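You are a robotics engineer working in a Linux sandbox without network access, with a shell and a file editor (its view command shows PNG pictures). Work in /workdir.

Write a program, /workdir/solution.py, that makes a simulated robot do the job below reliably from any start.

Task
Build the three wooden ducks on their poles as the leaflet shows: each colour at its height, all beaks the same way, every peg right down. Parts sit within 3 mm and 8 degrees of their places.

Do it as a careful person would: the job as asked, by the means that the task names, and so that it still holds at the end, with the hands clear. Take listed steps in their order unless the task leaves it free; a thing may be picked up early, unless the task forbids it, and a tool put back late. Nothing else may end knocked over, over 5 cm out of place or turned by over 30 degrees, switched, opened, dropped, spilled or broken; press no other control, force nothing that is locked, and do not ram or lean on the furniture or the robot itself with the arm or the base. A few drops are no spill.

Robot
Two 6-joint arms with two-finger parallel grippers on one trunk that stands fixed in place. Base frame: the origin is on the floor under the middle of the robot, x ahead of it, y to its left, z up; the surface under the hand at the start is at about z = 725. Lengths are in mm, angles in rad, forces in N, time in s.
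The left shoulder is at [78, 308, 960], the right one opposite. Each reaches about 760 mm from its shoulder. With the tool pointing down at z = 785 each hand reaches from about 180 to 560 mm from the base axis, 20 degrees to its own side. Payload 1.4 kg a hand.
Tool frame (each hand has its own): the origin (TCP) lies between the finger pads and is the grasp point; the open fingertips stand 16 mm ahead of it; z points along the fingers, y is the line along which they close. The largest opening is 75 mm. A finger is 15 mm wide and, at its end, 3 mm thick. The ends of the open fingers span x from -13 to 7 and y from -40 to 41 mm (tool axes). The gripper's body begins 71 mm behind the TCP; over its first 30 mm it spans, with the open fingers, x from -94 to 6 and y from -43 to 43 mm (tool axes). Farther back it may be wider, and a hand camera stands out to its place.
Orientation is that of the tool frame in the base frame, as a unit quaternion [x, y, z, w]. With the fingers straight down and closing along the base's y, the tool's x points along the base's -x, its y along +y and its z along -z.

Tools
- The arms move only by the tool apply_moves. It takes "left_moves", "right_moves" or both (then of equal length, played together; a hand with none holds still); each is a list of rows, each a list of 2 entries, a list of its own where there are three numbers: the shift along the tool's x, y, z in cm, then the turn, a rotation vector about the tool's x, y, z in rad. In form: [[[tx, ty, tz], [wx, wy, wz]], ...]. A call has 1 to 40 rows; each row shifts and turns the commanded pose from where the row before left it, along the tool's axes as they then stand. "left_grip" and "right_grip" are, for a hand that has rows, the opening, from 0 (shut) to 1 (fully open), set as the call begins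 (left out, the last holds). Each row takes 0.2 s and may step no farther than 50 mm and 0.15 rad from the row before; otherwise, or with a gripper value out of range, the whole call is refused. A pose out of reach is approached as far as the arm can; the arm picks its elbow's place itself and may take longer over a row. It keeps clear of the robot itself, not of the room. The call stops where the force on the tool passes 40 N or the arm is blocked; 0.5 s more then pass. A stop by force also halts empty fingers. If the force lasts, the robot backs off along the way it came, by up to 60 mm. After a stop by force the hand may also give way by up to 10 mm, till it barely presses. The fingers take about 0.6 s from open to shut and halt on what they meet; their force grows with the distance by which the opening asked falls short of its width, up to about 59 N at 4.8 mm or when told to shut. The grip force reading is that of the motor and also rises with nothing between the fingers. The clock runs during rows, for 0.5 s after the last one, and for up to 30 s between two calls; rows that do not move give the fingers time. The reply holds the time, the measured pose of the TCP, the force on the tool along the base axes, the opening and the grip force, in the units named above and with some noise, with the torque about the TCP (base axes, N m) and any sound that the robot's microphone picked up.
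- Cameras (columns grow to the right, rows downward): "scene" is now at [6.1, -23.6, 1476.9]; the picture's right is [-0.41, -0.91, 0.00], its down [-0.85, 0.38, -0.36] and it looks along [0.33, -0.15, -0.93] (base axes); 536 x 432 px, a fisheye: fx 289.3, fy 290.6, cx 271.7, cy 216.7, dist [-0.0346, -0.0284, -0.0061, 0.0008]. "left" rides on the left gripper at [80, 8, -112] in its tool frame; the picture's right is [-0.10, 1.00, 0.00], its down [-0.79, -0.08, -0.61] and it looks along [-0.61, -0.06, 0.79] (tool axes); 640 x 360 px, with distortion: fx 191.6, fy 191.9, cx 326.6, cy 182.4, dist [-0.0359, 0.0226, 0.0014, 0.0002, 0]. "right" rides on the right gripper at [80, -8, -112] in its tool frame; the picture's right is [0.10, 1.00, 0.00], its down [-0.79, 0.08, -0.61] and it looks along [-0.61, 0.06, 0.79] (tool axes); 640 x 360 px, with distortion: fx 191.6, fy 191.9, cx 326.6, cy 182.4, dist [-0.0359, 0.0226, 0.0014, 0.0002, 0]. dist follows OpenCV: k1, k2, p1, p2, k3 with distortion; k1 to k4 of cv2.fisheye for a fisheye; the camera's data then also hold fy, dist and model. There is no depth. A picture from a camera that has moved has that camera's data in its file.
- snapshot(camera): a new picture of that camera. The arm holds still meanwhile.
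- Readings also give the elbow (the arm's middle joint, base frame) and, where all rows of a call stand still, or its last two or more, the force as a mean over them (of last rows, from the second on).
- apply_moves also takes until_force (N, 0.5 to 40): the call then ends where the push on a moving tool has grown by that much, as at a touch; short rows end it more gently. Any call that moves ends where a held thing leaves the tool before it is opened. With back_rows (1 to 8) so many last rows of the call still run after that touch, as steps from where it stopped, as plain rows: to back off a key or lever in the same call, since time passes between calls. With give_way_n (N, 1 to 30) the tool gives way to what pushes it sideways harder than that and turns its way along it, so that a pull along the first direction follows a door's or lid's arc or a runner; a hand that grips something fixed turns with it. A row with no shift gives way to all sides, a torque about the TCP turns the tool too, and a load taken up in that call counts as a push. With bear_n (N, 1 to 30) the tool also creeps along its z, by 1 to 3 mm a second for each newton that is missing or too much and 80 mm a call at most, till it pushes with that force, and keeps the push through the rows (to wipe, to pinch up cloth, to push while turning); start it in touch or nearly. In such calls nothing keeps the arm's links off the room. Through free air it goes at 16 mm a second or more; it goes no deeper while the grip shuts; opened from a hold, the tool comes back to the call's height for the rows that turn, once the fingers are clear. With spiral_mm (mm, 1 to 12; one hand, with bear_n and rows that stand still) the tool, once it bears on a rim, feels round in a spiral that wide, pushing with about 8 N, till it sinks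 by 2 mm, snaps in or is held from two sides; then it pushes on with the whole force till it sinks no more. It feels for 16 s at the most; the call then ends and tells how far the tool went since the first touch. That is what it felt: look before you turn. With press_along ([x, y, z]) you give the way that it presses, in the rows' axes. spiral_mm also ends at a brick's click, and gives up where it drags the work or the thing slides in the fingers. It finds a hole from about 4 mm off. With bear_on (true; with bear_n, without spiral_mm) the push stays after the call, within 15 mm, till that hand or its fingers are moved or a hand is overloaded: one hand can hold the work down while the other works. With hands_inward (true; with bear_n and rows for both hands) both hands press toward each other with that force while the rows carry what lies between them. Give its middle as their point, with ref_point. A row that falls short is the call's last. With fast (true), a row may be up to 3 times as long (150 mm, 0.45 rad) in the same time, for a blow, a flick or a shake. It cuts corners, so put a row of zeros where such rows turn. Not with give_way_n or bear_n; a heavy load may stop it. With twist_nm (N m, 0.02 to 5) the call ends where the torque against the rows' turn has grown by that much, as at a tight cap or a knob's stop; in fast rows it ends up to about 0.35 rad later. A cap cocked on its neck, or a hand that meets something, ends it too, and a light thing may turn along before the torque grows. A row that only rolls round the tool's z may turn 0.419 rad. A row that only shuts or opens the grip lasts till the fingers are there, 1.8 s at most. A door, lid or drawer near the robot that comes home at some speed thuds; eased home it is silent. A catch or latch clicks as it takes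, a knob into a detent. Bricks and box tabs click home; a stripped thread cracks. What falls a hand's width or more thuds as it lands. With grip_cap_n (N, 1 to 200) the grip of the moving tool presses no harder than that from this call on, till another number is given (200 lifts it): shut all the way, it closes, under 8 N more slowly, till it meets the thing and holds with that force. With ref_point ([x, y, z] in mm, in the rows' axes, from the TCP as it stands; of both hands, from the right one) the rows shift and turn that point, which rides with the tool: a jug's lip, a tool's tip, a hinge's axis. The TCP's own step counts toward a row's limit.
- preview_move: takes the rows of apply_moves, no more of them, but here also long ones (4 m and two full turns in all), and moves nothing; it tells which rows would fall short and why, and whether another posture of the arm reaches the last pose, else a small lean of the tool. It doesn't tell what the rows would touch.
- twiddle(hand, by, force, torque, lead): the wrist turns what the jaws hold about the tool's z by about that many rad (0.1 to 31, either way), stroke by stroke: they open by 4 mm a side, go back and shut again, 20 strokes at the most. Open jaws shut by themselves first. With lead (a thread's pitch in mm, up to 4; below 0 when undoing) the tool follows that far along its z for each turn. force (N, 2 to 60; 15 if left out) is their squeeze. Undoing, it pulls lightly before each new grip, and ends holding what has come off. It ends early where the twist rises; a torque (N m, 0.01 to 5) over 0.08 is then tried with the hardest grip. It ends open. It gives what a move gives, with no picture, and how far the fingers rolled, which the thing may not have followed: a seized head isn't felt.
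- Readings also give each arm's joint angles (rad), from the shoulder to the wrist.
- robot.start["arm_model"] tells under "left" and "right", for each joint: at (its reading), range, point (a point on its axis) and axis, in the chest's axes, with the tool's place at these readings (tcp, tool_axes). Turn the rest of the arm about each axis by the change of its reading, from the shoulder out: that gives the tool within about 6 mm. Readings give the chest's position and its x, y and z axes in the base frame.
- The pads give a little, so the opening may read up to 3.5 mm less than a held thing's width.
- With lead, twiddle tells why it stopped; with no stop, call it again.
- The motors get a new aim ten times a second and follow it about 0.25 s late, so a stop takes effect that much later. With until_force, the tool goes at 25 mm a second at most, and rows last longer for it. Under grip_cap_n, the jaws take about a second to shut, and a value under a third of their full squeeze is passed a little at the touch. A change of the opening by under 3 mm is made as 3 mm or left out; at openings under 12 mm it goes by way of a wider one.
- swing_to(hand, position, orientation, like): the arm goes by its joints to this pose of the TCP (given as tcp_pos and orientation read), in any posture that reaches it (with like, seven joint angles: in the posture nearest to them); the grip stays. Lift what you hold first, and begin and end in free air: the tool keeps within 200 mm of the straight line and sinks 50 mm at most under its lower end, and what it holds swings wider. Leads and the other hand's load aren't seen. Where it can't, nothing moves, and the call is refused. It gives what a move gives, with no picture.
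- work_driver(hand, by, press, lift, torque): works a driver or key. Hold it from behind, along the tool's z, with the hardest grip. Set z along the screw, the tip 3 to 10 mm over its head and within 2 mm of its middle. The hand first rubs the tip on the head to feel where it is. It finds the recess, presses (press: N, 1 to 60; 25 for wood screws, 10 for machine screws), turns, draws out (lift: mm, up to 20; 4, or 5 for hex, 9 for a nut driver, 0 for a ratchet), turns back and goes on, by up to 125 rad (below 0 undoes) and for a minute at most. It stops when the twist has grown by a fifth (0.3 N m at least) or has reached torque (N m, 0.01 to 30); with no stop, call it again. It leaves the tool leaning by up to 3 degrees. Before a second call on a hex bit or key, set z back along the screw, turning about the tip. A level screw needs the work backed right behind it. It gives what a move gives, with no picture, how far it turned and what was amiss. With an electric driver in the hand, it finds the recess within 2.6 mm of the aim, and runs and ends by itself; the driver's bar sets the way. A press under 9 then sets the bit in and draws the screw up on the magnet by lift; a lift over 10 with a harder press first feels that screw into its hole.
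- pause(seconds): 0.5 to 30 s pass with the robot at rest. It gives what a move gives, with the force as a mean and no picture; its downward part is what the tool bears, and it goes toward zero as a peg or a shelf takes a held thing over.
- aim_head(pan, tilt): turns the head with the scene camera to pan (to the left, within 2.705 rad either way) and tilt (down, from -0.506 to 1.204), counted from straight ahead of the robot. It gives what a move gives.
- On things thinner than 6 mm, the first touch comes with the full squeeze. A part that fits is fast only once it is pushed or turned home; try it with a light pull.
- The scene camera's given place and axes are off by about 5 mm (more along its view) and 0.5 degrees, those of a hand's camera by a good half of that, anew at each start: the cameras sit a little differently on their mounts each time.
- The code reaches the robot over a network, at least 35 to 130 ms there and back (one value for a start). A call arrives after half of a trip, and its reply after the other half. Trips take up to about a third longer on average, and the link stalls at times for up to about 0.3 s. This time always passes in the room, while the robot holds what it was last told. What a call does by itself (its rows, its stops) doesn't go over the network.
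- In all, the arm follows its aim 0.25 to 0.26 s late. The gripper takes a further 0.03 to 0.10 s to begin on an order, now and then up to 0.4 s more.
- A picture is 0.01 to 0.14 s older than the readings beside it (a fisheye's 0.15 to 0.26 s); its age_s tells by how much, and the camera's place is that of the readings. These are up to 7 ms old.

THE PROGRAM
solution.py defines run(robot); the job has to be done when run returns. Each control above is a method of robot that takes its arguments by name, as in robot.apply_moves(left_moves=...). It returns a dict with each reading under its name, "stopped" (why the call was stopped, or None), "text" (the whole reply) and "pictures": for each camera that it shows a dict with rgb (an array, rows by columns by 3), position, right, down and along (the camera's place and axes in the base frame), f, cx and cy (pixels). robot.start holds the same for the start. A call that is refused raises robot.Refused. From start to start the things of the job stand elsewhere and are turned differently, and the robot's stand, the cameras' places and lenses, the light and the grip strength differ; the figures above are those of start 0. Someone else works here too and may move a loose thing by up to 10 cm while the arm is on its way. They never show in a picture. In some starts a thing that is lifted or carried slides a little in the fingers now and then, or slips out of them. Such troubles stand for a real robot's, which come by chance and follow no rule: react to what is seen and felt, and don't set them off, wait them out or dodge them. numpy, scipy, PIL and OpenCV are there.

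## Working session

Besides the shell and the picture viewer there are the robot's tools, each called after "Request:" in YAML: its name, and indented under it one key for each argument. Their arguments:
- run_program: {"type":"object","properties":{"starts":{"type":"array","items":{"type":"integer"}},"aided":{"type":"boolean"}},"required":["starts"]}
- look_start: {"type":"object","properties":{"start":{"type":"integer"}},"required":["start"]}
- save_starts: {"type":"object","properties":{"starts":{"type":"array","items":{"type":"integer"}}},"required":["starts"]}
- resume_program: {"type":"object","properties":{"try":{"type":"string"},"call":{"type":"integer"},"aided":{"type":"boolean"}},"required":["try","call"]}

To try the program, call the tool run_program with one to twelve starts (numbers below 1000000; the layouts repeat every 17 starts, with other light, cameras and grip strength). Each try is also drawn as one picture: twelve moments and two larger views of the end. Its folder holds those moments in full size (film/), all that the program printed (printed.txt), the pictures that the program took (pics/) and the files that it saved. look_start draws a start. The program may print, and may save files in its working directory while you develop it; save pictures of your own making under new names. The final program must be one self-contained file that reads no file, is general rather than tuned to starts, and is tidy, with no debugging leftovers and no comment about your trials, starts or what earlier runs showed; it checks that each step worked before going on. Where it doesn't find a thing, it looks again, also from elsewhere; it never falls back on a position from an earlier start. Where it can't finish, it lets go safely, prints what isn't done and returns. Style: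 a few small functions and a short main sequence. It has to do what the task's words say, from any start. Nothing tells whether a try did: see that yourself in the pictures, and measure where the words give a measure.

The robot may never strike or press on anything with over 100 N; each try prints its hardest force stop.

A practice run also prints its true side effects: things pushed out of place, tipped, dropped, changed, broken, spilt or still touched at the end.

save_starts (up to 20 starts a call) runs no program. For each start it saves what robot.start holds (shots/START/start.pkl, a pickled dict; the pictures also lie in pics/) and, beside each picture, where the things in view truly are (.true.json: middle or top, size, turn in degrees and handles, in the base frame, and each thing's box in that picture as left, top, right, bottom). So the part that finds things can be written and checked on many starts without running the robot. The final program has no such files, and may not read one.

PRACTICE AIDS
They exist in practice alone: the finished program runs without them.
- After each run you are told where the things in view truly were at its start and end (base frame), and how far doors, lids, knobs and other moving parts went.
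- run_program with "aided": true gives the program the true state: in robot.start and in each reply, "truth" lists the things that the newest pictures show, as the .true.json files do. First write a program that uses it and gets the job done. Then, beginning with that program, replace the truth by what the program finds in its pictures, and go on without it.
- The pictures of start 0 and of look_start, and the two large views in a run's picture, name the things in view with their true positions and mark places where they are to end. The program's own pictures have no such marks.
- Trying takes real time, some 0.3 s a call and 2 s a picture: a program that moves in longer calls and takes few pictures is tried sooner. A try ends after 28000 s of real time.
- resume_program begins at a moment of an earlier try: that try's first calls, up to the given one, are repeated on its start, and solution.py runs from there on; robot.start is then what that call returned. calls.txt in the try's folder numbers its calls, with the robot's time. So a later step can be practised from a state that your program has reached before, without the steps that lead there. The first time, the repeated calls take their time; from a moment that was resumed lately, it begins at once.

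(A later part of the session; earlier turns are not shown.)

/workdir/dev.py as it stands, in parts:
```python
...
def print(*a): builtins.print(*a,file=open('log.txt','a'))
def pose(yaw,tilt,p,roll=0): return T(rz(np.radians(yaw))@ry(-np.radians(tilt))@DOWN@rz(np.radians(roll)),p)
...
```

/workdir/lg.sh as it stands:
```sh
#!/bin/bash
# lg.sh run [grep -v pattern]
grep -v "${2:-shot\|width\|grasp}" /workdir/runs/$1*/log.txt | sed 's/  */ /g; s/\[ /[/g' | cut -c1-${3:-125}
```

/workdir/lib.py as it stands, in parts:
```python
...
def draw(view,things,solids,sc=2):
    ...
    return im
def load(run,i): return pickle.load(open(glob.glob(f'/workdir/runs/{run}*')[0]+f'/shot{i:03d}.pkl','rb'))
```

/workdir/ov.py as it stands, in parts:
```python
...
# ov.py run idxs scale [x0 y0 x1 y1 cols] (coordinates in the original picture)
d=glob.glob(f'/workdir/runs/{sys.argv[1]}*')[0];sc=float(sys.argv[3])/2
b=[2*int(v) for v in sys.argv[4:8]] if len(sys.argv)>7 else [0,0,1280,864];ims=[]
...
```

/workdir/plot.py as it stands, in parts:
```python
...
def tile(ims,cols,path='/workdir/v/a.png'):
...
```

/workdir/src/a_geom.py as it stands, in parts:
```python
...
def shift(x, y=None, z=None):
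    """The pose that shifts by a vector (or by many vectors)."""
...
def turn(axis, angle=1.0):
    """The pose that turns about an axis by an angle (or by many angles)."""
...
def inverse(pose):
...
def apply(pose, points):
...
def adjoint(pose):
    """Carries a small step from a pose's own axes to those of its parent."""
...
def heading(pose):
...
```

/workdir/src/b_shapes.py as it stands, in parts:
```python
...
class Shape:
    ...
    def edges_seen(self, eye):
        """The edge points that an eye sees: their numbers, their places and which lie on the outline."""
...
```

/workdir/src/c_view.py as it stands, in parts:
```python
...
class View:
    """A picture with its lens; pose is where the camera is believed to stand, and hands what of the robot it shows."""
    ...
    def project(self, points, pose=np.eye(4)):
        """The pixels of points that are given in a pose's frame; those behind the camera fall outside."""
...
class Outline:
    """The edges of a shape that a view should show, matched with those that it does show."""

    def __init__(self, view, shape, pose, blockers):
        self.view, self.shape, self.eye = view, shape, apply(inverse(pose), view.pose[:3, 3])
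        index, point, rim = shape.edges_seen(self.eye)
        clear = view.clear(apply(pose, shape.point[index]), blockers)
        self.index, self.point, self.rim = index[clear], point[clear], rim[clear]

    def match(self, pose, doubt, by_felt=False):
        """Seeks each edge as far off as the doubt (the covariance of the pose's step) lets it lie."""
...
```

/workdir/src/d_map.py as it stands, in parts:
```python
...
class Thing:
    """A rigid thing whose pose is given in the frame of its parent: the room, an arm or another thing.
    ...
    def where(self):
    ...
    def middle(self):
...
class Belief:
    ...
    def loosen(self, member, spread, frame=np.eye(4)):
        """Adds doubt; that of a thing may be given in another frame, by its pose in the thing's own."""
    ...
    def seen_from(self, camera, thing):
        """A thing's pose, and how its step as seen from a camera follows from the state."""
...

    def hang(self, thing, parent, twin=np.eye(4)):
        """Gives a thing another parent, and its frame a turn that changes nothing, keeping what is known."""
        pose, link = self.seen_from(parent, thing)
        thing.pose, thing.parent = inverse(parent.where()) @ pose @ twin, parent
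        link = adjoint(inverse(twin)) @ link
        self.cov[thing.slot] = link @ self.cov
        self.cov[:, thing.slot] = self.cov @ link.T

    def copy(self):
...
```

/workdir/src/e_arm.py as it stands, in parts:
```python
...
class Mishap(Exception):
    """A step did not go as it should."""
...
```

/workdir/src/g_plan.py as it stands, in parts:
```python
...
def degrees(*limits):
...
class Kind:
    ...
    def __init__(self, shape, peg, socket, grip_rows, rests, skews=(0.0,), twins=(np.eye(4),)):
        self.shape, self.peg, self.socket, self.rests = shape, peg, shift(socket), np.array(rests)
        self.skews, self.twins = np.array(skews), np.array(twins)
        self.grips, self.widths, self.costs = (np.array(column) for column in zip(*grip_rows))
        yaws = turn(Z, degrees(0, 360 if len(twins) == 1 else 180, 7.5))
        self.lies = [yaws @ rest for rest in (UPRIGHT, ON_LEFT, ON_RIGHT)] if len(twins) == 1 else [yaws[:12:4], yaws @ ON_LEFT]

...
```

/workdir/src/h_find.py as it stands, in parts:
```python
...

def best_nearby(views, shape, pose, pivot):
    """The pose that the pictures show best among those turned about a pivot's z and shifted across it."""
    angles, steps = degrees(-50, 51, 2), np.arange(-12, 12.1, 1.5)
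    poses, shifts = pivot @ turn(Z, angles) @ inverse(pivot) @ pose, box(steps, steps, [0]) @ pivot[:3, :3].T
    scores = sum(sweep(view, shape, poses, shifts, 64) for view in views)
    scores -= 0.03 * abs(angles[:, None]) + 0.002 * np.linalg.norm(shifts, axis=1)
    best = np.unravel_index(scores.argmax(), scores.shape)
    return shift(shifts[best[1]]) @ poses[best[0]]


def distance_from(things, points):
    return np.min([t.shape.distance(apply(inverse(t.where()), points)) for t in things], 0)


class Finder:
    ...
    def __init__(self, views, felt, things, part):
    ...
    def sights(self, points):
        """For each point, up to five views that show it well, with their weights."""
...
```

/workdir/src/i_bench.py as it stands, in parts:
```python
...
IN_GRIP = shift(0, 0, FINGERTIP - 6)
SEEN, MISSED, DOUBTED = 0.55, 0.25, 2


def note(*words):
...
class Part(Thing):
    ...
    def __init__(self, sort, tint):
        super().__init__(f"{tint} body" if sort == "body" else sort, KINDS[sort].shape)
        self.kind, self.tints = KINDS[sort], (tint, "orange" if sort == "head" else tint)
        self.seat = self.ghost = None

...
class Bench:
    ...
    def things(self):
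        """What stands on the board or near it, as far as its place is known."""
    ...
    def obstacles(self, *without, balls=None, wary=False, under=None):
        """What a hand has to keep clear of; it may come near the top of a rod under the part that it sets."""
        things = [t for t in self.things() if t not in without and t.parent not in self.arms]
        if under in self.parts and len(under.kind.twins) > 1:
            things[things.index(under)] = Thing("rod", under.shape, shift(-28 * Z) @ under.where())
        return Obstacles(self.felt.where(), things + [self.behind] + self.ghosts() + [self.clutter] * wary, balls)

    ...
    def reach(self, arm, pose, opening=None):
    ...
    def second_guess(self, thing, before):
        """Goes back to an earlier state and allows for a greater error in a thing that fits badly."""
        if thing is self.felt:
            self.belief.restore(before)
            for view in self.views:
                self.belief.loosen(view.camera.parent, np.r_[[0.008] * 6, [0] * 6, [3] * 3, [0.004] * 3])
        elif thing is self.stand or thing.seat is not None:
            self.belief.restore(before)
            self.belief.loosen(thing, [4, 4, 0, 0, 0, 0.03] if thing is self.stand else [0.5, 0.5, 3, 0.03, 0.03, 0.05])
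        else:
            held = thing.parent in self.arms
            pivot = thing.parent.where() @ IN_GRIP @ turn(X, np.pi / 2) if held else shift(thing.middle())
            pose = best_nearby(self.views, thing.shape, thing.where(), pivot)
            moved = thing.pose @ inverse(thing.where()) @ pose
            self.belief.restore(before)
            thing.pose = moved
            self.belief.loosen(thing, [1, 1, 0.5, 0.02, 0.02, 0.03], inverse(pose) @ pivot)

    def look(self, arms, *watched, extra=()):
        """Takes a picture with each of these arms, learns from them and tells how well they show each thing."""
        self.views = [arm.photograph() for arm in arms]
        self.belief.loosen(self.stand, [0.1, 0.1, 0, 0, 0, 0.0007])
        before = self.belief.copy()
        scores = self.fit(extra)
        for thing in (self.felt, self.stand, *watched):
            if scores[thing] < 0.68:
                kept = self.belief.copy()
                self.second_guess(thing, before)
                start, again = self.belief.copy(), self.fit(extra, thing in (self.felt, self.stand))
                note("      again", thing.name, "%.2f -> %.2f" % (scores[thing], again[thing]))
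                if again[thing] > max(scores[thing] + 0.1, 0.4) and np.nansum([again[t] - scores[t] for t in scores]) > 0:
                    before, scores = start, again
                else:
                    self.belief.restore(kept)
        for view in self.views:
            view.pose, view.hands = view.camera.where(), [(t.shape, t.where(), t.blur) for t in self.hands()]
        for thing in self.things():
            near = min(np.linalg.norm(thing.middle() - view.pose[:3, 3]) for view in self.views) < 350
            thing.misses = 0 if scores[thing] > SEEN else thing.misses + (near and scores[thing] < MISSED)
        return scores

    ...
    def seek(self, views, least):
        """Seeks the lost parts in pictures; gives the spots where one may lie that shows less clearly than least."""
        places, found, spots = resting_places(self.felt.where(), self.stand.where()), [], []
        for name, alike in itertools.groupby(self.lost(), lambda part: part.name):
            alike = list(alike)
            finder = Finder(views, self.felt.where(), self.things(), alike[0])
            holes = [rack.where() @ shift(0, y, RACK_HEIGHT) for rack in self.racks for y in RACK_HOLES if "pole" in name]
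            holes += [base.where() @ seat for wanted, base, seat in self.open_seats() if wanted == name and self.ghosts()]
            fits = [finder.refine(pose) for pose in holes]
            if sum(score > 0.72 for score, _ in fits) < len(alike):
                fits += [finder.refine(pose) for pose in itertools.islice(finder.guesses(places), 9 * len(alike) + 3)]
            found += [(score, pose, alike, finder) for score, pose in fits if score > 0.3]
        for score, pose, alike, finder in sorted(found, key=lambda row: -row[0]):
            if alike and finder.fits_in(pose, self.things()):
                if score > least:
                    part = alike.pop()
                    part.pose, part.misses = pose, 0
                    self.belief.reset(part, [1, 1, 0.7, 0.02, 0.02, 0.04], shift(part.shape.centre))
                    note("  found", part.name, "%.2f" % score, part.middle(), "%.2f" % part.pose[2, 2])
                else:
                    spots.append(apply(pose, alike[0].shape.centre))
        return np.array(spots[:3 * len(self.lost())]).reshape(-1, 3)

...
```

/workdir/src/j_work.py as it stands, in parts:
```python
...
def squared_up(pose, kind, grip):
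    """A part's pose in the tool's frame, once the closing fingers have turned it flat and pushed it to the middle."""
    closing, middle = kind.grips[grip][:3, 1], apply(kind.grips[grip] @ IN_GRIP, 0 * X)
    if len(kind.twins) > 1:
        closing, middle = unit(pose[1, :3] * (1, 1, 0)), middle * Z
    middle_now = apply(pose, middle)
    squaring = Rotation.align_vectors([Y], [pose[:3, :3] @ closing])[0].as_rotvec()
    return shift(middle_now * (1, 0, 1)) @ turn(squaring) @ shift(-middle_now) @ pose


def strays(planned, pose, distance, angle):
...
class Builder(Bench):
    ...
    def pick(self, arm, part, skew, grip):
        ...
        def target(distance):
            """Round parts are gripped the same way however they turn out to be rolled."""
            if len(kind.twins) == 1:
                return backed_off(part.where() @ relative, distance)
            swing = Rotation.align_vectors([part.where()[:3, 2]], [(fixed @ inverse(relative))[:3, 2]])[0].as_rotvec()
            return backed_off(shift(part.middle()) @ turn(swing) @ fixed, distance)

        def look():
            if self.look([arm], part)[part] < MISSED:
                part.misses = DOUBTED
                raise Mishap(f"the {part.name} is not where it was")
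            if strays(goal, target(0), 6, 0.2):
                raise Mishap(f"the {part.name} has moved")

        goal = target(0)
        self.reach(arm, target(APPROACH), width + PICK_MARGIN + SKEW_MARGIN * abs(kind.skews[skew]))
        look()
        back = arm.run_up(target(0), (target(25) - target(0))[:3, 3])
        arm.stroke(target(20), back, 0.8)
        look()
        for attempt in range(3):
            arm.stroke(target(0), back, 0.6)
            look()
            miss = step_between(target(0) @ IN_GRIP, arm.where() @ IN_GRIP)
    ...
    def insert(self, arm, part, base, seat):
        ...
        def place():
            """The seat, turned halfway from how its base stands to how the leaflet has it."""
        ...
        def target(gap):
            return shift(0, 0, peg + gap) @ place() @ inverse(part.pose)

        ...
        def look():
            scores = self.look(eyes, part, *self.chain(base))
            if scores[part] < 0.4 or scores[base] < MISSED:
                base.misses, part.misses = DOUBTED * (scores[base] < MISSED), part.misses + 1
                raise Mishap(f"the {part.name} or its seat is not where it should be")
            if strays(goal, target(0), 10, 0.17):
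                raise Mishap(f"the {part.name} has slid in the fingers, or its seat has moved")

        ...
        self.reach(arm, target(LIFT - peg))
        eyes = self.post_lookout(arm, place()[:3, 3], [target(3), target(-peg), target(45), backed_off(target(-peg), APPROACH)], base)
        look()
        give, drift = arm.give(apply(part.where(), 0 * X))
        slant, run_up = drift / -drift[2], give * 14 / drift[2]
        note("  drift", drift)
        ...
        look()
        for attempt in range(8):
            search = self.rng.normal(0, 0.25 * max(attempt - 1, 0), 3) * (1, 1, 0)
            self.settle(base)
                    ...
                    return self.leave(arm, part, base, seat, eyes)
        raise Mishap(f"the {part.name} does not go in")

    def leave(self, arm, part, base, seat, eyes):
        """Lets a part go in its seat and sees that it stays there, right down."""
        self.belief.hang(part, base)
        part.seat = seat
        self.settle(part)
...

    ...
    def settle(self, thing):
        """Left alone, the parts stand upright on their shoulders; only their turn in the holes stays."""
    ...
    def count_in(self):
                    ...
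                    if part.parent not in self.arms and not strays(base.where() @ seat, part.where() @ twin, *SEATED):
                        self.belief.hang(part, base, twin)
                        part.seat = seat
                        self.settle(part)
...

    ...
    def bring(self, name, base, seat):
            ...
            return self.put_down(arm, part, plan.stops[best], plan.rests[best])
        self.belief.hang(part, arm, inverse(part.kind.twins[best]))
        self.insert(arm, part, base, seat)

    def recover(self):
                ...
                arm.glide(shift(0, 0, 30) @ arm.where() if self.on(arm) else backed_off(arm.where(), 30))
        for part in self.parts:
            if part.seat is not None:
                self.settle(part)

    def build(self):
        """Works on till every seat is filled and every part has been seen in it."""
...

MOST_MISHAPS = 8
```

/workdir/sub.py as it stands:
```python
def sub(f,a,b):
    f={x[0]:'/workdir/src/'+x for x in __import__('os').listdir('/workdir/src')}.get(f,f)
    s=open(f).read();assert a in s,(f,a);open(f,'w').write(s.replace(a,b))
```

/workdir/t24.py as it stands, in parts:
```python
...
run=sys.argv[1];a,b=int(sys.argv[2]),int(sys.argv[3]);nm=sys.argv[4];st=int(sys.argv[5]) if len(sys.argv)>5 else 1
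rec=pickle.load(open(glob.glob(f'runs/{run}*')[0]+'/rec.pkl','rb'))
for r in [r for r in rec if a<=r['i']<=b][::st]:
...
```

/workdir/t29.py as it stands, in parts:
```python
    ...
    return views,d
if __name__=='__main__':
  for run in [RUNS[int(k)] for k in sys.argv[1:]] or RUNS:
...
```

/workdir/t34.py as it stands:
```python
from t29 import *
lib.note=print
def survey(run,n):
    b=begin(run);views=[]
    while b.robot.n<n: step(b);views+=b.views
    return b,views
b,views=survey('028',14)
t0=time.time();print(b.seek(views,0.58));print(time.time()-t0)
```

```bash
cd /workdir; ./lg.sh 029 "found" 140 | awk '/PICK/{p=1} p' | head -100
```

```text
PICK short pole right cost 0.5 level 0 skew 0.00 at [-6.64 0. 58.65] z [0.82 -0.04 -0.57] call 34
 shot 14 r [-0.5 1.2 0. ] felt 0.90 stand 0.84 short po 0.94 t 0.3
 shot 15 r [-0.2 0.6 0.3] felt 0.83 stand 0.86 short po 0.95 t 0.4
 shot 16 r [-0.1 0.4 0.2] felt 0.79 stand 0.78 short po 0.92 t 0.3
 grasp miss [0.89 -0.28 -1.25] [0.12 0.11 -0.17]
 width 14.7 16
 shot 17 r [-0. -0.1 0.1] felt 0.82 stand 0.80 short po 0.84 t 0.4
TO 3 cost 0.0 [505.66 80.33 770. ] z [0.83 -0.03 -0.56] call 44
 lookout [20.32 207.83 48.99] own [-151.99 -4.79 67.47]
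 shot 18 lr [1.2 2.9 -1.9] [1.2 -2.2 -3.6] felt 0.99 stand 0.80 short po 0.82 t 0.5
 drift [-4.32 -3.05 -7.46]
 shot 20 lr [0.1 -0. 0. ] [0.4 -0.9 -0.2] felt 1.00 stand 0.73 short po 0.77 t 0.7
 again stand 0.62 -> 0.69
 shot 22 lr [0. 0.2 0.1] [-0.2 -0.1 -0.1] felt 0.98 stand 0.62 short po 0.76 t 1.6
 hover 0 [1.34 0.78 2.53] [-0.13 -0.25 0. ] [0.12 0.28 0.16]
 lean [-1.33 -0.11 -0.91]
 stir [-0.56 -0.21 -2.48]
 stir [-0.59 -0.14 -2.53]
 stir [-0.55 -0.18 -2.86]
 shot 24 lr [-0. -0. 0.1] [-0.4 0.2 -0.9] felt 0.96 stand 0.75 short po 0.75 t 0.6
 seen [-0.41 -0.1 -3.77] [0.55 0.3 0.06]
 pressed [0.22 -0.08 -11.86]
 again stand 0.66 -> 0.68
 shot 26 lr [-0. -0. 0.1] [-0.5 0.2 -0.2] felt 0.95 stand 0.66 short po 0.82 t 1.3
 seat [-0.19 -0.14 -11.61] [0.64 0.64 0.4 ] [-0.4 -0.4 -0.4]
 shot 28 lr [-0.1 -0.1 0. ] [0.3 -1.3 -1.3] felt 0.96 stand 0.73 short po 0.76 t 0.6
 after 0.76 [0.07 0.12 0.37 -0.13 0.01 1.39]
PICK middle pole right cost 0.1 level 0 skew 0.00 at [-5.73 0. 61.73] z [0.7 0. -0.71] call 68
 shot 30 r [0.1 0.5 0.4] felt 0.90 stand 0.77 middle p 0.91 t 0.4
 shot 31 r [-0.2 0.5 0.1] felt 0.94 stand 0.77 middle p 0.94 t 0.5
 shot 32 r [0. 0.3 -0.1] felt 0.82 stand 0.75 middle p 0.96 t 0.4
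 grasp miss [0.26 0.43 0.33] [-0. 0.24 -0.22]
 width 14.7 16
 shot 33 r [-0.2 0.4 0.1] felt 0.85 stand 0.76 middle p 0.95 t 0.4
TO 3 cost 0.0 [505.32 -113.89 770. ] z [0.69 -0.01 -0.72] call 79
 lookout [61.58 219.01 55.71] own [-147.64 -7.63 102.18]
 again stand 0.56 -> 0.55
 again middle pole 0.66 -> 0.69
 shot 34 lr [1.1 4. -2.5] [0.3 -1.2 -0.2] felt 0.99 stand 0.56 middle p 0.66 t 2.2
 drift [-5.46 -2.08 -5.74]
 again stand 0.51 -> 0.77
 shot 36 lr [0.1 0.1 -0. ] [-0.2 -0.2 -0.2] felt 0.99 stand 0.77 middle p 0.72 t 1.3
 shot 38 lr [0. 0. -0.] [0.2 -0.4 0. ] felt 1.00 stand 0.69 middle p 0.77 t 0.6
 hover 0 [2.88 1.04 3.24] [-0.19 -0.13 0. ] [0.13 0.13 -0.52]
 lean [-0.8 0.05 -1.25]
 stir [0.27 -2.07 -3.42]
 stir [-0.33 -1.02 -3.32]
 stir [-0.5 -0.91 -3.51]
 again stand 0.67 -> 0.67
 shot 40 lr [0. -0. -0.] [-0.3 0.2 -0.3] felt 0.99 stand 0.67 middle p 0.78 t 1.2
 seen [-0.09 -0.71 -3.97] [0.49 -0. -0.09]
 pressed [0.37 -1.41 -11.8 ]
 again stand 0.64 -> 0.64
 shot 42 lr [-0. -0. -0.] [-0.7 1. -0.4] felt 0.99 stand 0.64 middle p 0.85 t 1.1
 seat [0.47 -0.67 -11.6 ] [0.69 -0.1 -0.25] [2.3 2. 0. ]
 shot 44 lr [-0. -0.1 -0. ] [0.2 -1.1 -0.4] felt 0.98 stand 0.78 middle p 0.82 t 0.5
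 after 0.82 [-0.12 -0.12 0.73 0.09 -0.04 1.21]
PICK long pole right cost 0.3 level 0 skew 0.00 at [-6.41 -1.72 72.65] z [0.82 0.18 -0.55] call 103
 again long pole 0.59 -> 0.82
 shot 46 r [0.3 -0.9 0. ] felt 0.93 stand 0.90 long pol 0.82 t 1.0
 shot 47 r [-0.1 -0.5 0.2] felt 0.85 stand 0.89 long pol 0.92 t 0.5
 shot 48 r [0.1 -0.4 0. ] felt 0.79 stand 0.90 long pol 0.97 t 0.5
 grasp miss [-0.56 0.08 -0.34] [0.09 -0.14 -0.24]
 width 14.7 16
 shot 49 r [-0.1 -0.1 -0. ] felt 0.86 stand 0.93 long pol 0.96 t 0.4
TO 3 cost 0.1 [504.66 -15.78 770. ] z [0.78 -0.28 -0.56] call 114
 lookout [38.91 250.01 60.4 ] own [-145.72 41.12 84.16]
 shot 50 lr [0.3 2.6 -1.7] [-0.6 1.3 -1.3] felt 0.99 stand 0.73 long pol 0.74 t 0.7
 drift [-4.28 -1.68 -5.91]
 again long pole 0.65 -> 0.70
 shot 52 lr [0. 0. 0.] [0.8 -2.3 -0.3] felt 1.00 stand 0.73 long pol 0.65 t 1.4
 again long pole 0.60 -> 0.71
 shot 54 lr [0. -0. 0.1] [0.2 -0.3 -0.1] felt 0.99 stand 0.74 long pol 0.71 t 1.3
 shot 56 lr [0. 0. 0.] [0.1 0.2 0.1] felt 0.98 stand 0.71 long pol 0.74 t 0.6
 hover 3 [3.23 1.24 4.03] [0.31 0.09 0. ] [-0.36 0.07 0.38]
 lean [-0.13 1.32 -0.07]
 stir [-0.06 0.14 0.5 ]
 stir [0.8 -0.29 -0.04]
 stir [1.13 -0.91 0.2 ]
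 shot 58 lr [0. -0.1 0. ] [-1.3 1. -0.7] felt 0.96 stand 0.69 long pol 0.74 t 0.5
 seen [0.58 -0.22 -0.34] [0.24 0.49 0.35]
 shot 60 lr [0. -0. 0.] [0.8 -0.7 0.5] felt 0.97 stand 0.76 long pol 0.75 t 0.7
 shot 62 lr [0. -0. 0.] [0. -0.4 -0.2] felt 0.97 stand 0.74 long pol 0.68 t 0.4
 hover 6 [2.5 1.45 3.75] [-0.21 0.38 0. ] [0.05 0.19 -0.08]
 lean [-0.31 0.37 -0.41]
 stir [0.75 -0.5 -0.14]
 stir [1.05 -0.42 0.01]
 stir [1.23 -0.83 0.05]
 shot 64 lr [0. -0. 0.] [-0.6 0.7 -0.2] felt 0.95 stand 0.69 long pol 0.71 t 0.6
 seen [0.63 0.03 0.01] [0.3 0.38 -0.24]
 again stand 0.67 -> 0.68
 shot 66 lr [0. -0. -0.] [0.2 -0.6 -0.3] felt 0.94 stand 0.67 long pol 0.77 t 1.4
 again stand 0.67 -> 0.67
 shot 68 lr [0. -0. -0.] [0.1 -0.4 -0.1] felt 0.94 stand 0.67 long pol 0.77 t 1.1
 hover 3 [1.86 0.16 1.29] [0.92 -0.2 0. ] [0.23 0.31 -0.08]
 lean [0.51 -0.05 -0.17]
 stir [1.06 -0.53 0.52]
 stir [0.72 -1.1 0.86]
 stir [1.48 -1.03 0.6 ]
 again stand 0.63 -> 0.64
```

```bash
cd /workdir; cat > zo.py <<'E'
# zo.py run idxs name [size scale cols]: zoom on a thing's frame origin, raw and overlay
from lib import *
d=glob.glob(f'/workdir/runs/{sys.argv[1]}*')[0];R={r['i']:r for r in pickle.load(open(d+'/rec.pkl','rb'))};name=sys.argv[3]
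size,sc,cols=[int(v) for v in sys.argv[4:7]] if len(sys.argv)>4 else (60,6,4);ims=[]
def shape(n): return STAND if n=='stand' else RACK if n=='rack' else BODY if 'body' in n else KINDS[n].shape
for i in map(int,sys.argv[2].split(',')):
    r=R[i];p=load(sys.argv[1],i);v=View(p);v.pose=r['cam'];v.hands=[(s,q,1) for s,q in zip([FINGERS[-1],FINGERS[1],PALM]*2,r['hands'])]
    T=[Thing(n,shape(n),q) for n,q,_,_ in r['things']];c=[(q,pa) for n,q,pa,_ in r['things'] if n==name];c=([q for q,pa in c if pa in('left','right')] or [q for q,pa in c])[0]
    u=v.project(c[:3,3]);ov=draw(v,T,T,sc);raw=cv2.resize(p['rgb'][:,:,::-1],None,fx=sc,fy=sc,interpolation=cv2.INTER_CUBIC)
    for im in (raw,ov):
        im=cv2.getRectSubPix(im,(size*sc,size*sc),tuple(map(float,(u+.5)*sc-.5)));cv2.putText(im,str(i),(5,22),0,.7,(0,255,255),2);ims.append(im)
tile(ims,cols)
E
python3 zo.py 029 56,57,58,59 "long pole" 50 7 4; python3 - <<'E'
from lib import *
for i in (22,23,24,38,39,56,57,58,59,64):
    print(i,[(t['name'][:6],np.round(t['centre'],1).tolist(),t['yaw'],t['tilt']) for t in load('029',i)['truth'] if 'pole' in t['name'] and t['centre'][0]>450 or 'stand' in t['name']])
E
```

```text
22 [('short ', [512.0, 82.0, 813.0], -88.0, 0), ('walnut', [510.0, -15.0, 749.0], -90.0, 0)]
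23 [('short ', [512.0, 82.0, 813.0], -88.0, 0), ('walnut', [510.0, -15.0, 749.0], -90.0, 0)]
24 [('short ', [510.0, 82.0, 807.0], -88.0, 1), ('walnut', [510.0, -15.0, 749.0], -90.0, 0)]
38 [('short ', [510.0, 82.0, 799.0], -88.0, 0), ('middle', [513.0, -111.0, 829.0], -91.0, 0), ('walnut', [510.0, -15.0, 749.0], -90.0, 0)]
39 [('short ', [510.0, 82.0, 799.0], -88.0, 0), ('middle', [513.0, -111.0, 829.0], -91.0, 0), ('walnut', [510.0, -15.0, 749.0], -90.0, 0)]
56 [('short ', [510.0, 82.0, 799.0], -88.0, 0), ('long p', [513.0, -14.0, 845.0], -124.0, 0), ('middle', [510.0, -112.0, 814.0], -91.0, 0), ('walnut', [510.0, -15.0, 749.0], -90.0, 0)]
57 [('short ', [510.0, 82.0, 799.0], -88.0, 0), ('long p', [513.0, -14.0, 845.0], -124.0, 0), ('middle', [510.0, -112.0, 814.0], -91.0, 0), ('walnut', [510.0, -15.0, 749.0], -90.0, 0)]
58 [('short ', [510.0, 82.0, 799.0], -88.0, 0), ('long p', [510.0, -14.0, 840.0], -124.0, 1), ('middle', [510.0, -112.0, 814.0], -91.0, 0), ('walnut', [510.0, -15.0, 749.0], -90.0, 0)]
59 [('short ', [510.0, 82.0, 799.0], -88.0, 0), ('long p', [510.0, -14.0, 840.0], -124.0, 1), ('middle', [510.0, -112.0, 814.0], -91.0, 0), ('walnut', [510.0, -15.0, 749.0], -90.0, 0)]
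64 [('short ', [510.0, 82.0, 799.0], -88.0, 0), ('long p', [510.0, -15.0, 840.0], -124.0, 1), ('middle', [510.0, -112.0, 814.0], -91.0, 0), ('walnut', [510.0, -15.0, 749.0], -90.0, 0)]
```

View /workdir/v/a.png

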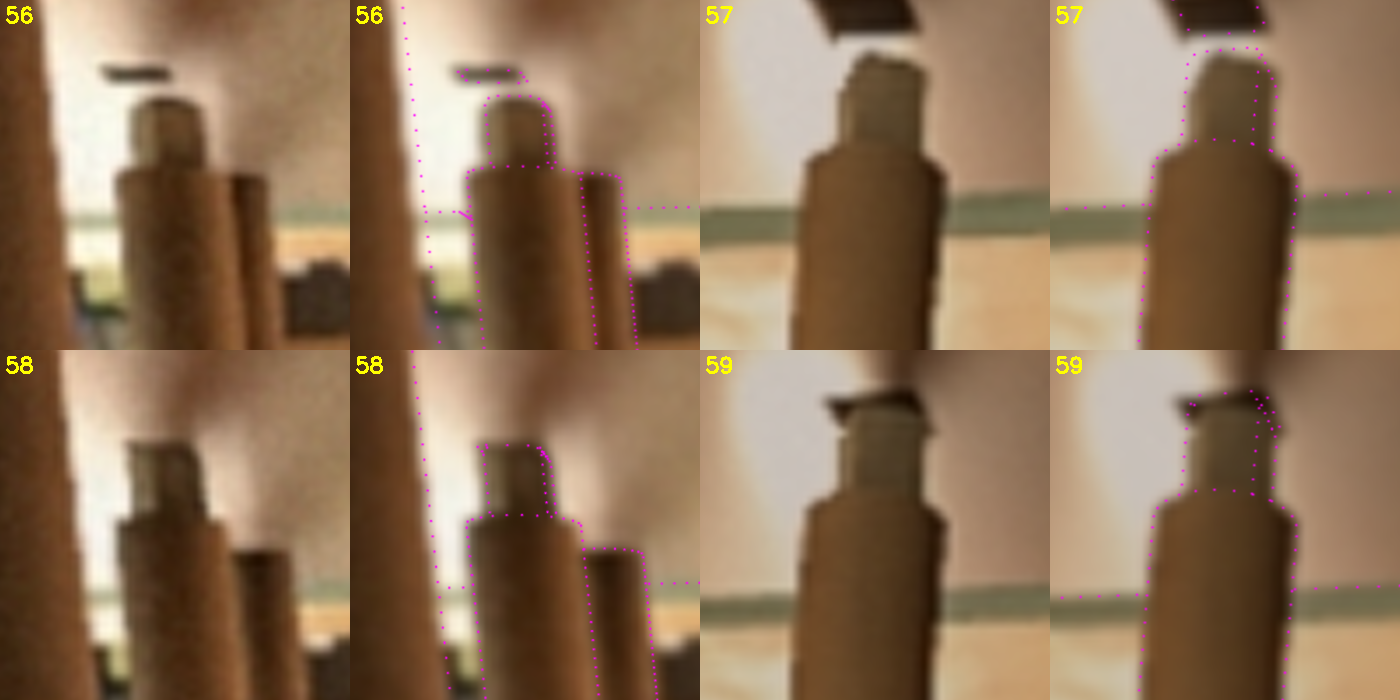

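```bash
cd /workdir; cat > t35.py <<'E'
from lib import *
def shape(n): return STAND if n=='stand' else RACK if n=='rack' else BODY if 'body' in n else KINDS[n].shape
ANG=degrees(-45,45,3)
def curve(v,sh,pose,blockers,inner=0.6,sig=0.5):
    out=[]
    top=sh.pieces[0][:,2].max()
    for p in pose@turn(Z,ANG):
        o=Outline(v,sh,p,blockers);k=(o.point[:,2]<-0.3)|(o.point[:,2]>top+0.3)
        o.index,o.point,o.rim=o.index[k],o.point[k],o.rim[k]
        if k.sum()<3: out.append((0,0));continue
        o.match(p,np.zeros((6,6)));w=o.length*np.where(o.rim,1,inner)
        out.append(((w*o.found*np.exp(-0.5*(o.offset/sig)**2)).sum(),w.sum()))
    return np.array(out)
def items(run,idx,name):
    d=glob.glob(f'/workdir/runs/{run}*')[0];R={r['i']:r for r in pickle.load(open(d+'/rec.pkl','rb'))}
    for i in idx:
        r=R[i];p=load(run,i);v=View(p);v.pose=r['cam'];v.hands=[(s,q,1) for s,q in zip([FINGERS[-1],FINGERS[1],PALM]*2,r['hands'])]
        for n,q,pa,sc in r['things']:
            if n!=name: continue
            c=apply(q,shape(n).centre);tr=[t for t in p['truth'] if name in t['name'] and np.linalg.norm(np.subtract(t['centre'],c))<20]
            if tr and np.linalg.norm(c-v.pose[:3,3])<330:
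                err=(tr[0]['yaw']-np.degrees(heading(q))+45)%90-45
                yield i,v,q,v.hands+[(shape(m),qq,-0.05) for m,qq,_,_ in r['things'] if qq is not q],err*np.sign(q[2,2]),np.linalg.norm(c-v.pose[:3,3])
if __name__=='__main__':
  for name,idx in (('long pole',range(44,60)),('short pole',range(14,24)),('middle pole',range(30,40)),('neck',range(14,60))):
    for i,v,q,bl,err,dist in items('029',idx,name):
        c=curve(v,shape(name),q,bl);s=c[:,0]/(c[:,1]+3)
        if c[:,1].mean()>3: print(name[:5],i,'d%d'%dist,'true %3d'%err,'best %3d'%np.degrees(ANG[s.argmax()]),'w%2d'%c[:,1].mean(),''.join('%d'%min(9,x*11) for x in s))
E
python3 t35.py
```

```text
long  46 d186 true -32 best -36 w26 678876543323456777666555455555
long  50 d260 true -33 best   0 w23 112222233332333433322111111111
long  51 d153 true -33 best -33 w24 556777643222344443332222223344
long  52 d257 true -33 best  -9 w22 322222212223422222222222222233
long  53 d153 true -33 best -29 w24 455677764333455443322222333334
long  54 d255 true -34 best -24 w23 444455555444444455544444444444
long  55 d151 true -34 best -27 w24 122344443223343332222221111111
long  56 d254 true -34 best -29 w23 444556555544344455555554444444
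long  57 d151 true -34 best -27 w24 122344543323343332222222221111
long  58 d255 true -34 best -27 w18 334456654432233444554444443333
long  59 d151 true -34 best -29 w19 344555543223344332221111111222
short 14 d187 true   1 best   3 w26 222222222233467887643222222222
short 15 d167 true   1 best   0 w26 211112222223356777643221112222
short 16 d155 true   1 best   0 w26 122111111122346766543222211111
short 17 d153 true   0 best   0 w26 111111111111235655421111111111
short 18 d216 true   1 best  -3 w30 333333333345666654332233333333
short 19 d153 true   1 best   0 w51 111101111112346776532211111111
short 20 d206 true   1 best  -6 w29 121122222345788765332222222222
short 21 d153 true   1 best   0 w51 111111111122334444332221111111
short 22 d210 true   1 best  -3 w28 222222223345677764322211122222
short 23 d153 true   1 best   0 w51 111111111111223444321111111111
middl 30 d187 true   0 best   0 w26 222222222223456666443222222222
middl 31 d168 true   0 best   0 w19 111111100001246776532110000111
middl 34 d236 true  -1 best   0 w24 334454432212346665433222222223
middl 35 d152 true  -1 best  -3 w23 111111111123456643332222211121
middl 36 d225 true   0 best -12 w24 222233456778765433222222222222
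middl 37 d152 true   0 best   0 w22 111111111122345543332222111111
middl 38 d228 true   0 best  -6 w24 233445666666777654332222222222
middl 39 d152 true   0 best   0 w22 111111122223456654333222111111
neck 14 d327 true  41 best -45 w28 666555443333344444444445555566
neck 14 d222 true  15 best  12 w26 223444333333333344565321111111
neck 15 d308 true  39 best  36 w22 665554432223344455555555666777
neck 15 d201 true  14 best  14 w49 333332222222222223455432221122
neck 16 d296 true  39 best  39 w20 666554433233445555555556667777
neck 16 d188 true  14 best  14 w49 433222222222222223355422111234
neck 17 d294 true  38 best  36 w20 544332211112233444444444555555
neck 17 d187 true  14 best  14 w49 543322221111222223455322122234
neck 30 d267 true  14 best  12 w26 121222212122122222343322322221
neck 30 d272 true   0 best   0 w49 222223332211124654332222222211
neck 31 d326 true  37 best  33 w28 554443334445544444444445556555
neck 31 d247 true  14 best  12 w23 221112222222222223353222123322
neck 31 d258 true   0 best   0 w49 211111222310012332111111111111
neck 32 d312 true  37 best  36 w26 554332334445555555444555566766
neck 32 d236 true  13 best  14 w 5 011101111100021211013101200001
neck 32 d247 true   0 best   0 w15 111111222210001333211000001111
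neck 33 d311 true  38 best  36 w26 554432334445555544444445566666
neck 33 d236 true  13 best  24 w 4 110111101011111011122112211001
neck 33 d246 true   0 best   6 w12 111111342000000025310000000001
neck 35 d317 true  37 best  39 w48 222222222211112222222222322333
neck 37 d310 true  37 best  29 w40 222222222222122222221222332222
neck 39 d310 true  37 best  29 w49 222222222222222222222232332222
neck 41 d308 true  37 best  33 w49 222222221122222222222232233222
neck 43 d305 true  37 best  27 w49 233332222222222223322233443222
neck 46 d325 true  36 best  36 w28 544444444444333223333444555555
neck 46 d179 true  13 best  12 w27 210000011111122345566555544432
neck 47 d302 true  37 best  36 w25 666656555554433233344556667777
neck 47 d153 true  13 best  12 w26 111111111111122334455444444322
neck 48 d287 true  37 best  39 w23 666555554444332223344555566777
neck 48 d135 true  13 best  14 w26 100000000000012334445433332221
neck 49 d286 true  37 best  36 w23 666666655554433333344556677777
neck 49 d134 true  13 best  14 w26 100000000000112333455433332211
```

```bash
cd /workdir; tail -n1 runs/028*/log.txt runs/029*/log.txt; cat > t36.py <<'E'
from t35 import *
def outl(v,sh,pose,blockers):
    out=[];top=sh.pieces[0][:,2].max()
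    for p in pose@turn(Z,ANG):
        o=Outline(v,sh,p,blockers);k=(o.point[:,2]<-0.3)|(o.point[:,2]>top+0.3)
        o.index,o.point,o.rim=o.index[k],o.point[k],o.rim[k]
        if k.sum()<3: return None
        o.match(p,np.zeros((6,6)));out.append(o)
    return out
def sc(o,inner,sig,pr,pad):
    w=o.length*np.where(o.rim,1,inner);r=o.offset
    for _ in range(3*(pr>0)):
        u=w*o.found/(1+(r/0.6)**2)**2;s=np.linalg.solve((o.normals.T*u)@o.normals+pr*np.eye(2),(o.normals.T*u)@o.offset);r=o.offset-o.normals@s
    return (w*o.found*np.exp(-0.5*(r/sig)**2)).sum()/(w.sum()+pad)
D=[]
for name,idx in (('long pole',range(44,110)),('short pole',range(14,24)),('middle pole',range(30,40)),('neck',range(1,50))):
    for i,v,q,bl,err,dist in items('029',idx,name):
        O=outl(v,shape(name),q,bl)
        if O and O[0].length.sum()>10: D.append((name,err,dist,O))
print(len(D))
for inner in (0.3,0.6,1):
  for sig in (0.3,0.5):
    for pr in (0,1,4):
        e=[];m=[]
        for name,err,dist,O in D:
            s=np.array([sc(o,inner,sig,pr,3) for o in O]);d=abs((np.degrees(ANG)-err+45)%90-45);e.append(d[s.argmax()]);m.append(s[d<6].max()-s[d>15].max())
        e=np.array(e);m=np.array(m);print(inner,sig,pr,'err>8: %.2f >15: %.2f med %.1f margin %.3f /sd %.2f'%((e>8).mean(),(e>15).mean(),np.median(e),m.mean(),m.mean()/m.std()))
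E
python3 t36.py
```

```text
==> runs/028_start8/log.txt <==
END calls 356 shots 160 real 870 time 1040.3

==> runs/029_start8/log.txt <==
END calls 1035 shots 430 real 1964 time 2326.9
109
0.3 0.3 0 err>8: 0.28 >15: 0.23 med 6.3 margin 0.075 /sd 0.53
0.3 0.3 1 err>8: 0.18 >15: 0.15 med 4.3 margin 0.096 /sd 0.76
0.3 0.3 4 err>8: 0.18 >15: 0.16 med 4.2 margin 0.087 /sd 0.67
0.3 0.5 0 err>8: 0.21 >15: 0.17 med 4.4 margin 0.096 /sd 0.70
0.3 0.5 1 err>8: 0.13 >15: 0.08 med 3.9 margin 0.106 /sd 0.84
0.3 0.5 4 err>8: 0.16 >15: 0.12 med 4.0 margin 0.105 /sd 0.80
0.6 0.3 0 err>8: 0.27 >15: 0.21 med 5.8 margin 0.095 /sd 0.68
0.6 0.3 1 err>8: 0.11 >15: 0.07 med 4.2 margin 0.115 /sd 0.90
0.6 0.3 4 err>8: 0.13 >15: 0.10 med 4.2 margin 0.108 /sd 0.81
0.6 0.5 0 err>8: 0.16 >15: 0.09 med 4.3 margin 0.120 /sd 0.86
0.6 0.5 1 err>8: 0.10 >15: 0.06 med 3.8 margin 0.130 /sd 1.01
0.6 0.5 4 err>8: 0.08 >15: 0.06 med 3.8 margin 0.130 /sd 0.96
1 0.3 0 err>8: 0.17 >15: 0.13 med 4.6 margin 0.117 /sd 0.81
1 0.3 1 err>8: 0.08 >15: 0.06 med 4.0 margin 0.137 /sd 1.04
1 0.3 4 err>8: 0.10 >15: 0.07 med 4.2 margin 0.133 /sd 0.93
1 0.5 0 err>8: 0.11 >15: 0.06 med 4.3 margin 0.146 /sd 0.99
1 0.5 1 err>8: 0.09 >15: 0.05 med 3.7 margin 0.154 /sd 1.15
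1 0.5 4 err>8: 0.09 >15: 0.06 med 3.7 margin 0.157 /sd 1.07
```

```bash
cd /workdir; python3 - <<'E'
from sub import sub
sub('d','''    def hang(self, thing, parent, twin=np.eye(4)):
        """Gives a thing another parent, and its frame a turn that changes nothing, keeping what is known."""
        pose, link = self.seen_from(parent, thing)
        thing.pose, thing.parent = inverse(parent.where()) @ pose @ twin, parent
        link = adjoint(inverse(twin)) @ link
        self.cov[thing.slot] = link @ self.cov
        self.cov[:, thing.slot] = self.cov @ link.T
''','''    def hang(self, thing, parent):
        """Gives a thing another parent, keeping what is known."""
        pose, link = self.seen_from(parent, thing)
        thing.pose, thing.parent = inverse(parent.where()) @ pose, parent
        self.cov[thing.slot] = link @ self.cov
        self.cov[:, thing.slot] = self.cov @ link.T

    def spin(self, thing, twin):
        """Gives a rod's frame a turn that leaves its shaft in its place."""
        thing.pose, link = thing.pose @ twin, adjoint(inverse(twin))
        self.cov[thing.slot] = link @ self.cov[thing.slot]
        self.cov[:, thing.slot] = self.cov[:, thing.slot] @ link.T
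''')
sub('j',"                        self.belief.hang(part, base, twin)\n","                        self.belief.hang(part, base)\n")
sub('j',"self.belief.hang(part, arm, inverse(part.kind.twins[best]))","self.belief.spin(part, inverse(part.kind.twins[best]))")
sub('c','''    def __init__(self, view, shape, pose, blockers):
        self.view, self.shape, self.eye = view, shape, apply(inverse(pose), view.pose[:3, 3])
        index, point, rim = shape.edges_seen(self.eye)
        clear = view.clear(apply(pose, shape.point[index]), blockers)
''','''    def __init__(self, view, shape, pose, blockers, pegs_only=False):
        self.view, self.shape, self.eye = view, shape, apply(inverse(pose), view.pose[:3, 3])
        index, point, rim = shape.edges_seen(self.eye)
        clear = view.clear(apply(pose, shape.point[index]), blockers)
        if pegs_only:
            clear &= abs(point[:, 2] - shape.centre[2]) > np.ptp(shape.pieces[0][:, 2]) / 2 + 0.3
''')
sub('h','''def best_nearby(views, shape, pose, pivot):
    """The pose that the pictures show best among those turned about a pivot's z and shifted across it."""
    angles, steps = degrees(-50, 51, 2), np.arange(-12, 12.1, 1.5)
''','''def best_nearby(views, shape, pose, pivot, angles):
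    """The pose that the pictures show best among those turned about a pivot's z and shifted across it."""
    steps = np.arange(-12, 12.1, 1.5)
''')
sub('h','''def distance_from(''','''def peg_fit(view, shape, pose, blockers):
    """How well a picture shows the edges of a rod's square pegs."""
    outline = Outline(view, shape, pose, blockers, pegs_only=True)
    if len(outline.index) < 3:
        return 0
    outline.match(pose, np.zeros((6, 6)))
    return outline.length @ (outline.found * np.exp(-2 * outline.offset ** 2)) / (outline.length.sum() + 10)


def distance_from(''')
sub('i','''            pose = best_nearby(self.views, thing.shape, thing.where(), pivot)
''','''            rolling = thing.kind.round and abs(pivot[:3, 2] @ thing.where()[:3, 2]) > 0.9
            pose = best_nearby(self.views, thing.shape, thing.where(), pivot, np.zeros(1) if rolling else degrees(-50, 51, 2))
''')
sub('g',"        self.skews, self.twins = np.array(skews), np.array(twins)","        self.skews, self.twins, self.round = np.array(skews), np.array(twins), len(twins) > 1")
sub('g',"degrees(0, 360 if len(twins) == 1 else 180, 7.5))","degrees(0, 180 if self.round else 360, 7.5))")
sub('g',"[yaws @ rest for rest in (UPRIGHT, ON_LEFT, ON_RIGHT)] if len(twins) == 1 else [yaws[:12:4], yaws @ ON_LEFT]","[yaws[:12:4], yaws @ ON_LEFT] if self.round else [yaws @ rest for rest in (UPRIGHT, ON_LEFT, ON_RIGHT)]")
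sub('j',"len(kind.twins) > 1","kind.round");sub('j',"len(kind.twins) == 1","not kind.round");sub('j',"0.04 * (kind.round)","0.04 * kind.round")
sub('i',"len(under.kind.twins) > 1","under.kind.round")
sub('i',"SEEN, MISSED, DOUBTED = 0.55, 0.25, 2\n","ROLLS = np.radians((np.arange(0, 90, 3) + 45) % 90 - 45)\nSEEN, MISSED, DOUBTED = 0.55, 0.25, 2\n")
sub('i',"        self.seat = self.ghost = None","        self.seat, self.ghost, self.rolls = None, None, 0")
sub('i','''    def look(self, arms, *watched, extra=()):''','''    def unroll(self, part, views):
        """Turns a rod about its axis till its square pegs fit these pictures and the last ones."""
        blockers = [(t.shape, t.where(), t.blur) for t in self.things() if t is not part]
        part.rolls = 0.75 * part.rolls + np.sum([[peg_fit(view, part.shape, pose, view.hands + blockers) for view in views]
                                                 for pose in part.where() @ turn(Z, ROLLS)], 1)
        best = part.rolls.argmax()
        if abs(ROLLS[best]) > 0.1 and part.rolls[best] > 1.1 * part.rolls[0] + 0.05:
            note("      roll", part.name, "%.0f" % np.degrees(ROLLS[best]), "%.2f -> %.2f" % (part.rolls[0], part.rolls[best]))
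            self.belief.spin(part, turn(Z, ROLLS[best]))
            self.belief.loosen(part, [0.2, 0.2, 0, 0, 0, 0.04])
            part.rolls = np.roll(part.rolls, -best)

    def look(self, arms, *watched, extra=()):''')
sub('i','''        for thing in self.things():
            near = min(''','''        for part in self.parts:
            if part in watched and part.kind.round and part.seat is None and scores[part] > 0.4:
                self.unroll(part, self.views)
        for thing in self.things():
            near = min(''')
sub('i','''                    part.pose, part.misses = pose, 0
''','''                    part.pose, part.misses, part.rolls = pose, 0, 0
''')
sub('i','''                    note("  found",''','''                    if part.kind.round:
                        self.unroll(part, finder.sights(part.middle()[None])[0])
                    note("  found",''')
sub('j','''            return shift(0, 0, peg + gap) @ place() @ inverse(part.pose)''','''            return shift(0, 0, peg + gap) @ place() @ turn(Z, roll) @ inverse(part.pose)''')
sub('j','''        goal = target(0)
        self.reach(arm, target(LIFT - peg))''','''        roll = 0
        goal = target(0)
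        self.reach(arm, target(LIFT - peg))''')
sub('j','''            if strays(goal, target(0), 10, 0.17):''','''            if strays(turn_about(place(), roll) @ goal, target(0), 10, 0.17):''')
sub('j','''        for attempt in range(8):
            search''','''        for attempt, roll in enumerate((0, 0, 0, 0.15, -0.15, 0)):
            search''')
sub('j','''        raise Mishap(f"the {part.name} does not go in")''','''        self.belief.loosen(part, [1, 1, 1, 0.01, 0.01, 0.05])
        self.belief.loosen(self.stand, [1, 1, 0, 0, 0, 0.01])
        raise Mishap(f"the {part.name} does not go in")''')
sub('j','''strays(turn_about(place(), roll) @ goal, target(0), 10, 0.17)''','''strays(goal, place() @ inverse(part.pose), 10, 0.17)''')
sub('j','''        roll = 0
        goal = target(0)
''','''        goal, roll = place() @ inverse(part.pose), 0
''')
sub('j',"MOST_MISHAPS = 8","MOST_MISHAPS = 4")
E
python3 t34.py
```

```text
      again stand 0.62 -> 0.62
  found red body 0.92 [485.23 282.84 750.19] 1.00
  found yellow body 0.92 [379.26  65.71 750.58] 1.00
  found blue body 0.92 [489.01 220.52 750.55] 1.00
  found head 0.85 [353.31 330.89 744.78] 1.00
  found middle pole 0.84 [ 394.7  -235.96  798.08] 1.00
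  found head 0.84 [383.87 172.53 744.11] 1.00
  found head 0.82 [337.28 240.14 734.67] 1.00
  found long pole 0.82 [ 394.91 -355.81  813.01] 1.00
  found short pole 0.78 [ 394.89 -296.06  782.85] 1.00
  found neck 0.68 [354.32 -34.93 762.5 ] 1.00
      roll neck 15 1.14 -> 1.44
  found neck 0.68 [ 363.51 -432.44  753.2 ] 1.00
      roll neck 42 1.14 -> 1.64
  found neck 0.63 [ 528.95 -359.1   761.65] 1.00
[]
44.90263509750366
```

```bash
cd /workdir; python3 - <<'E'
from sub import sub
sub('j',"                        part.seat = seat\n                        self.settle(part)\n                        return","                        part.pose, part.seat = part.pose @ twin, seat\n                        self.settle(part)\n                        return")
E
```

```text
(no output)
```

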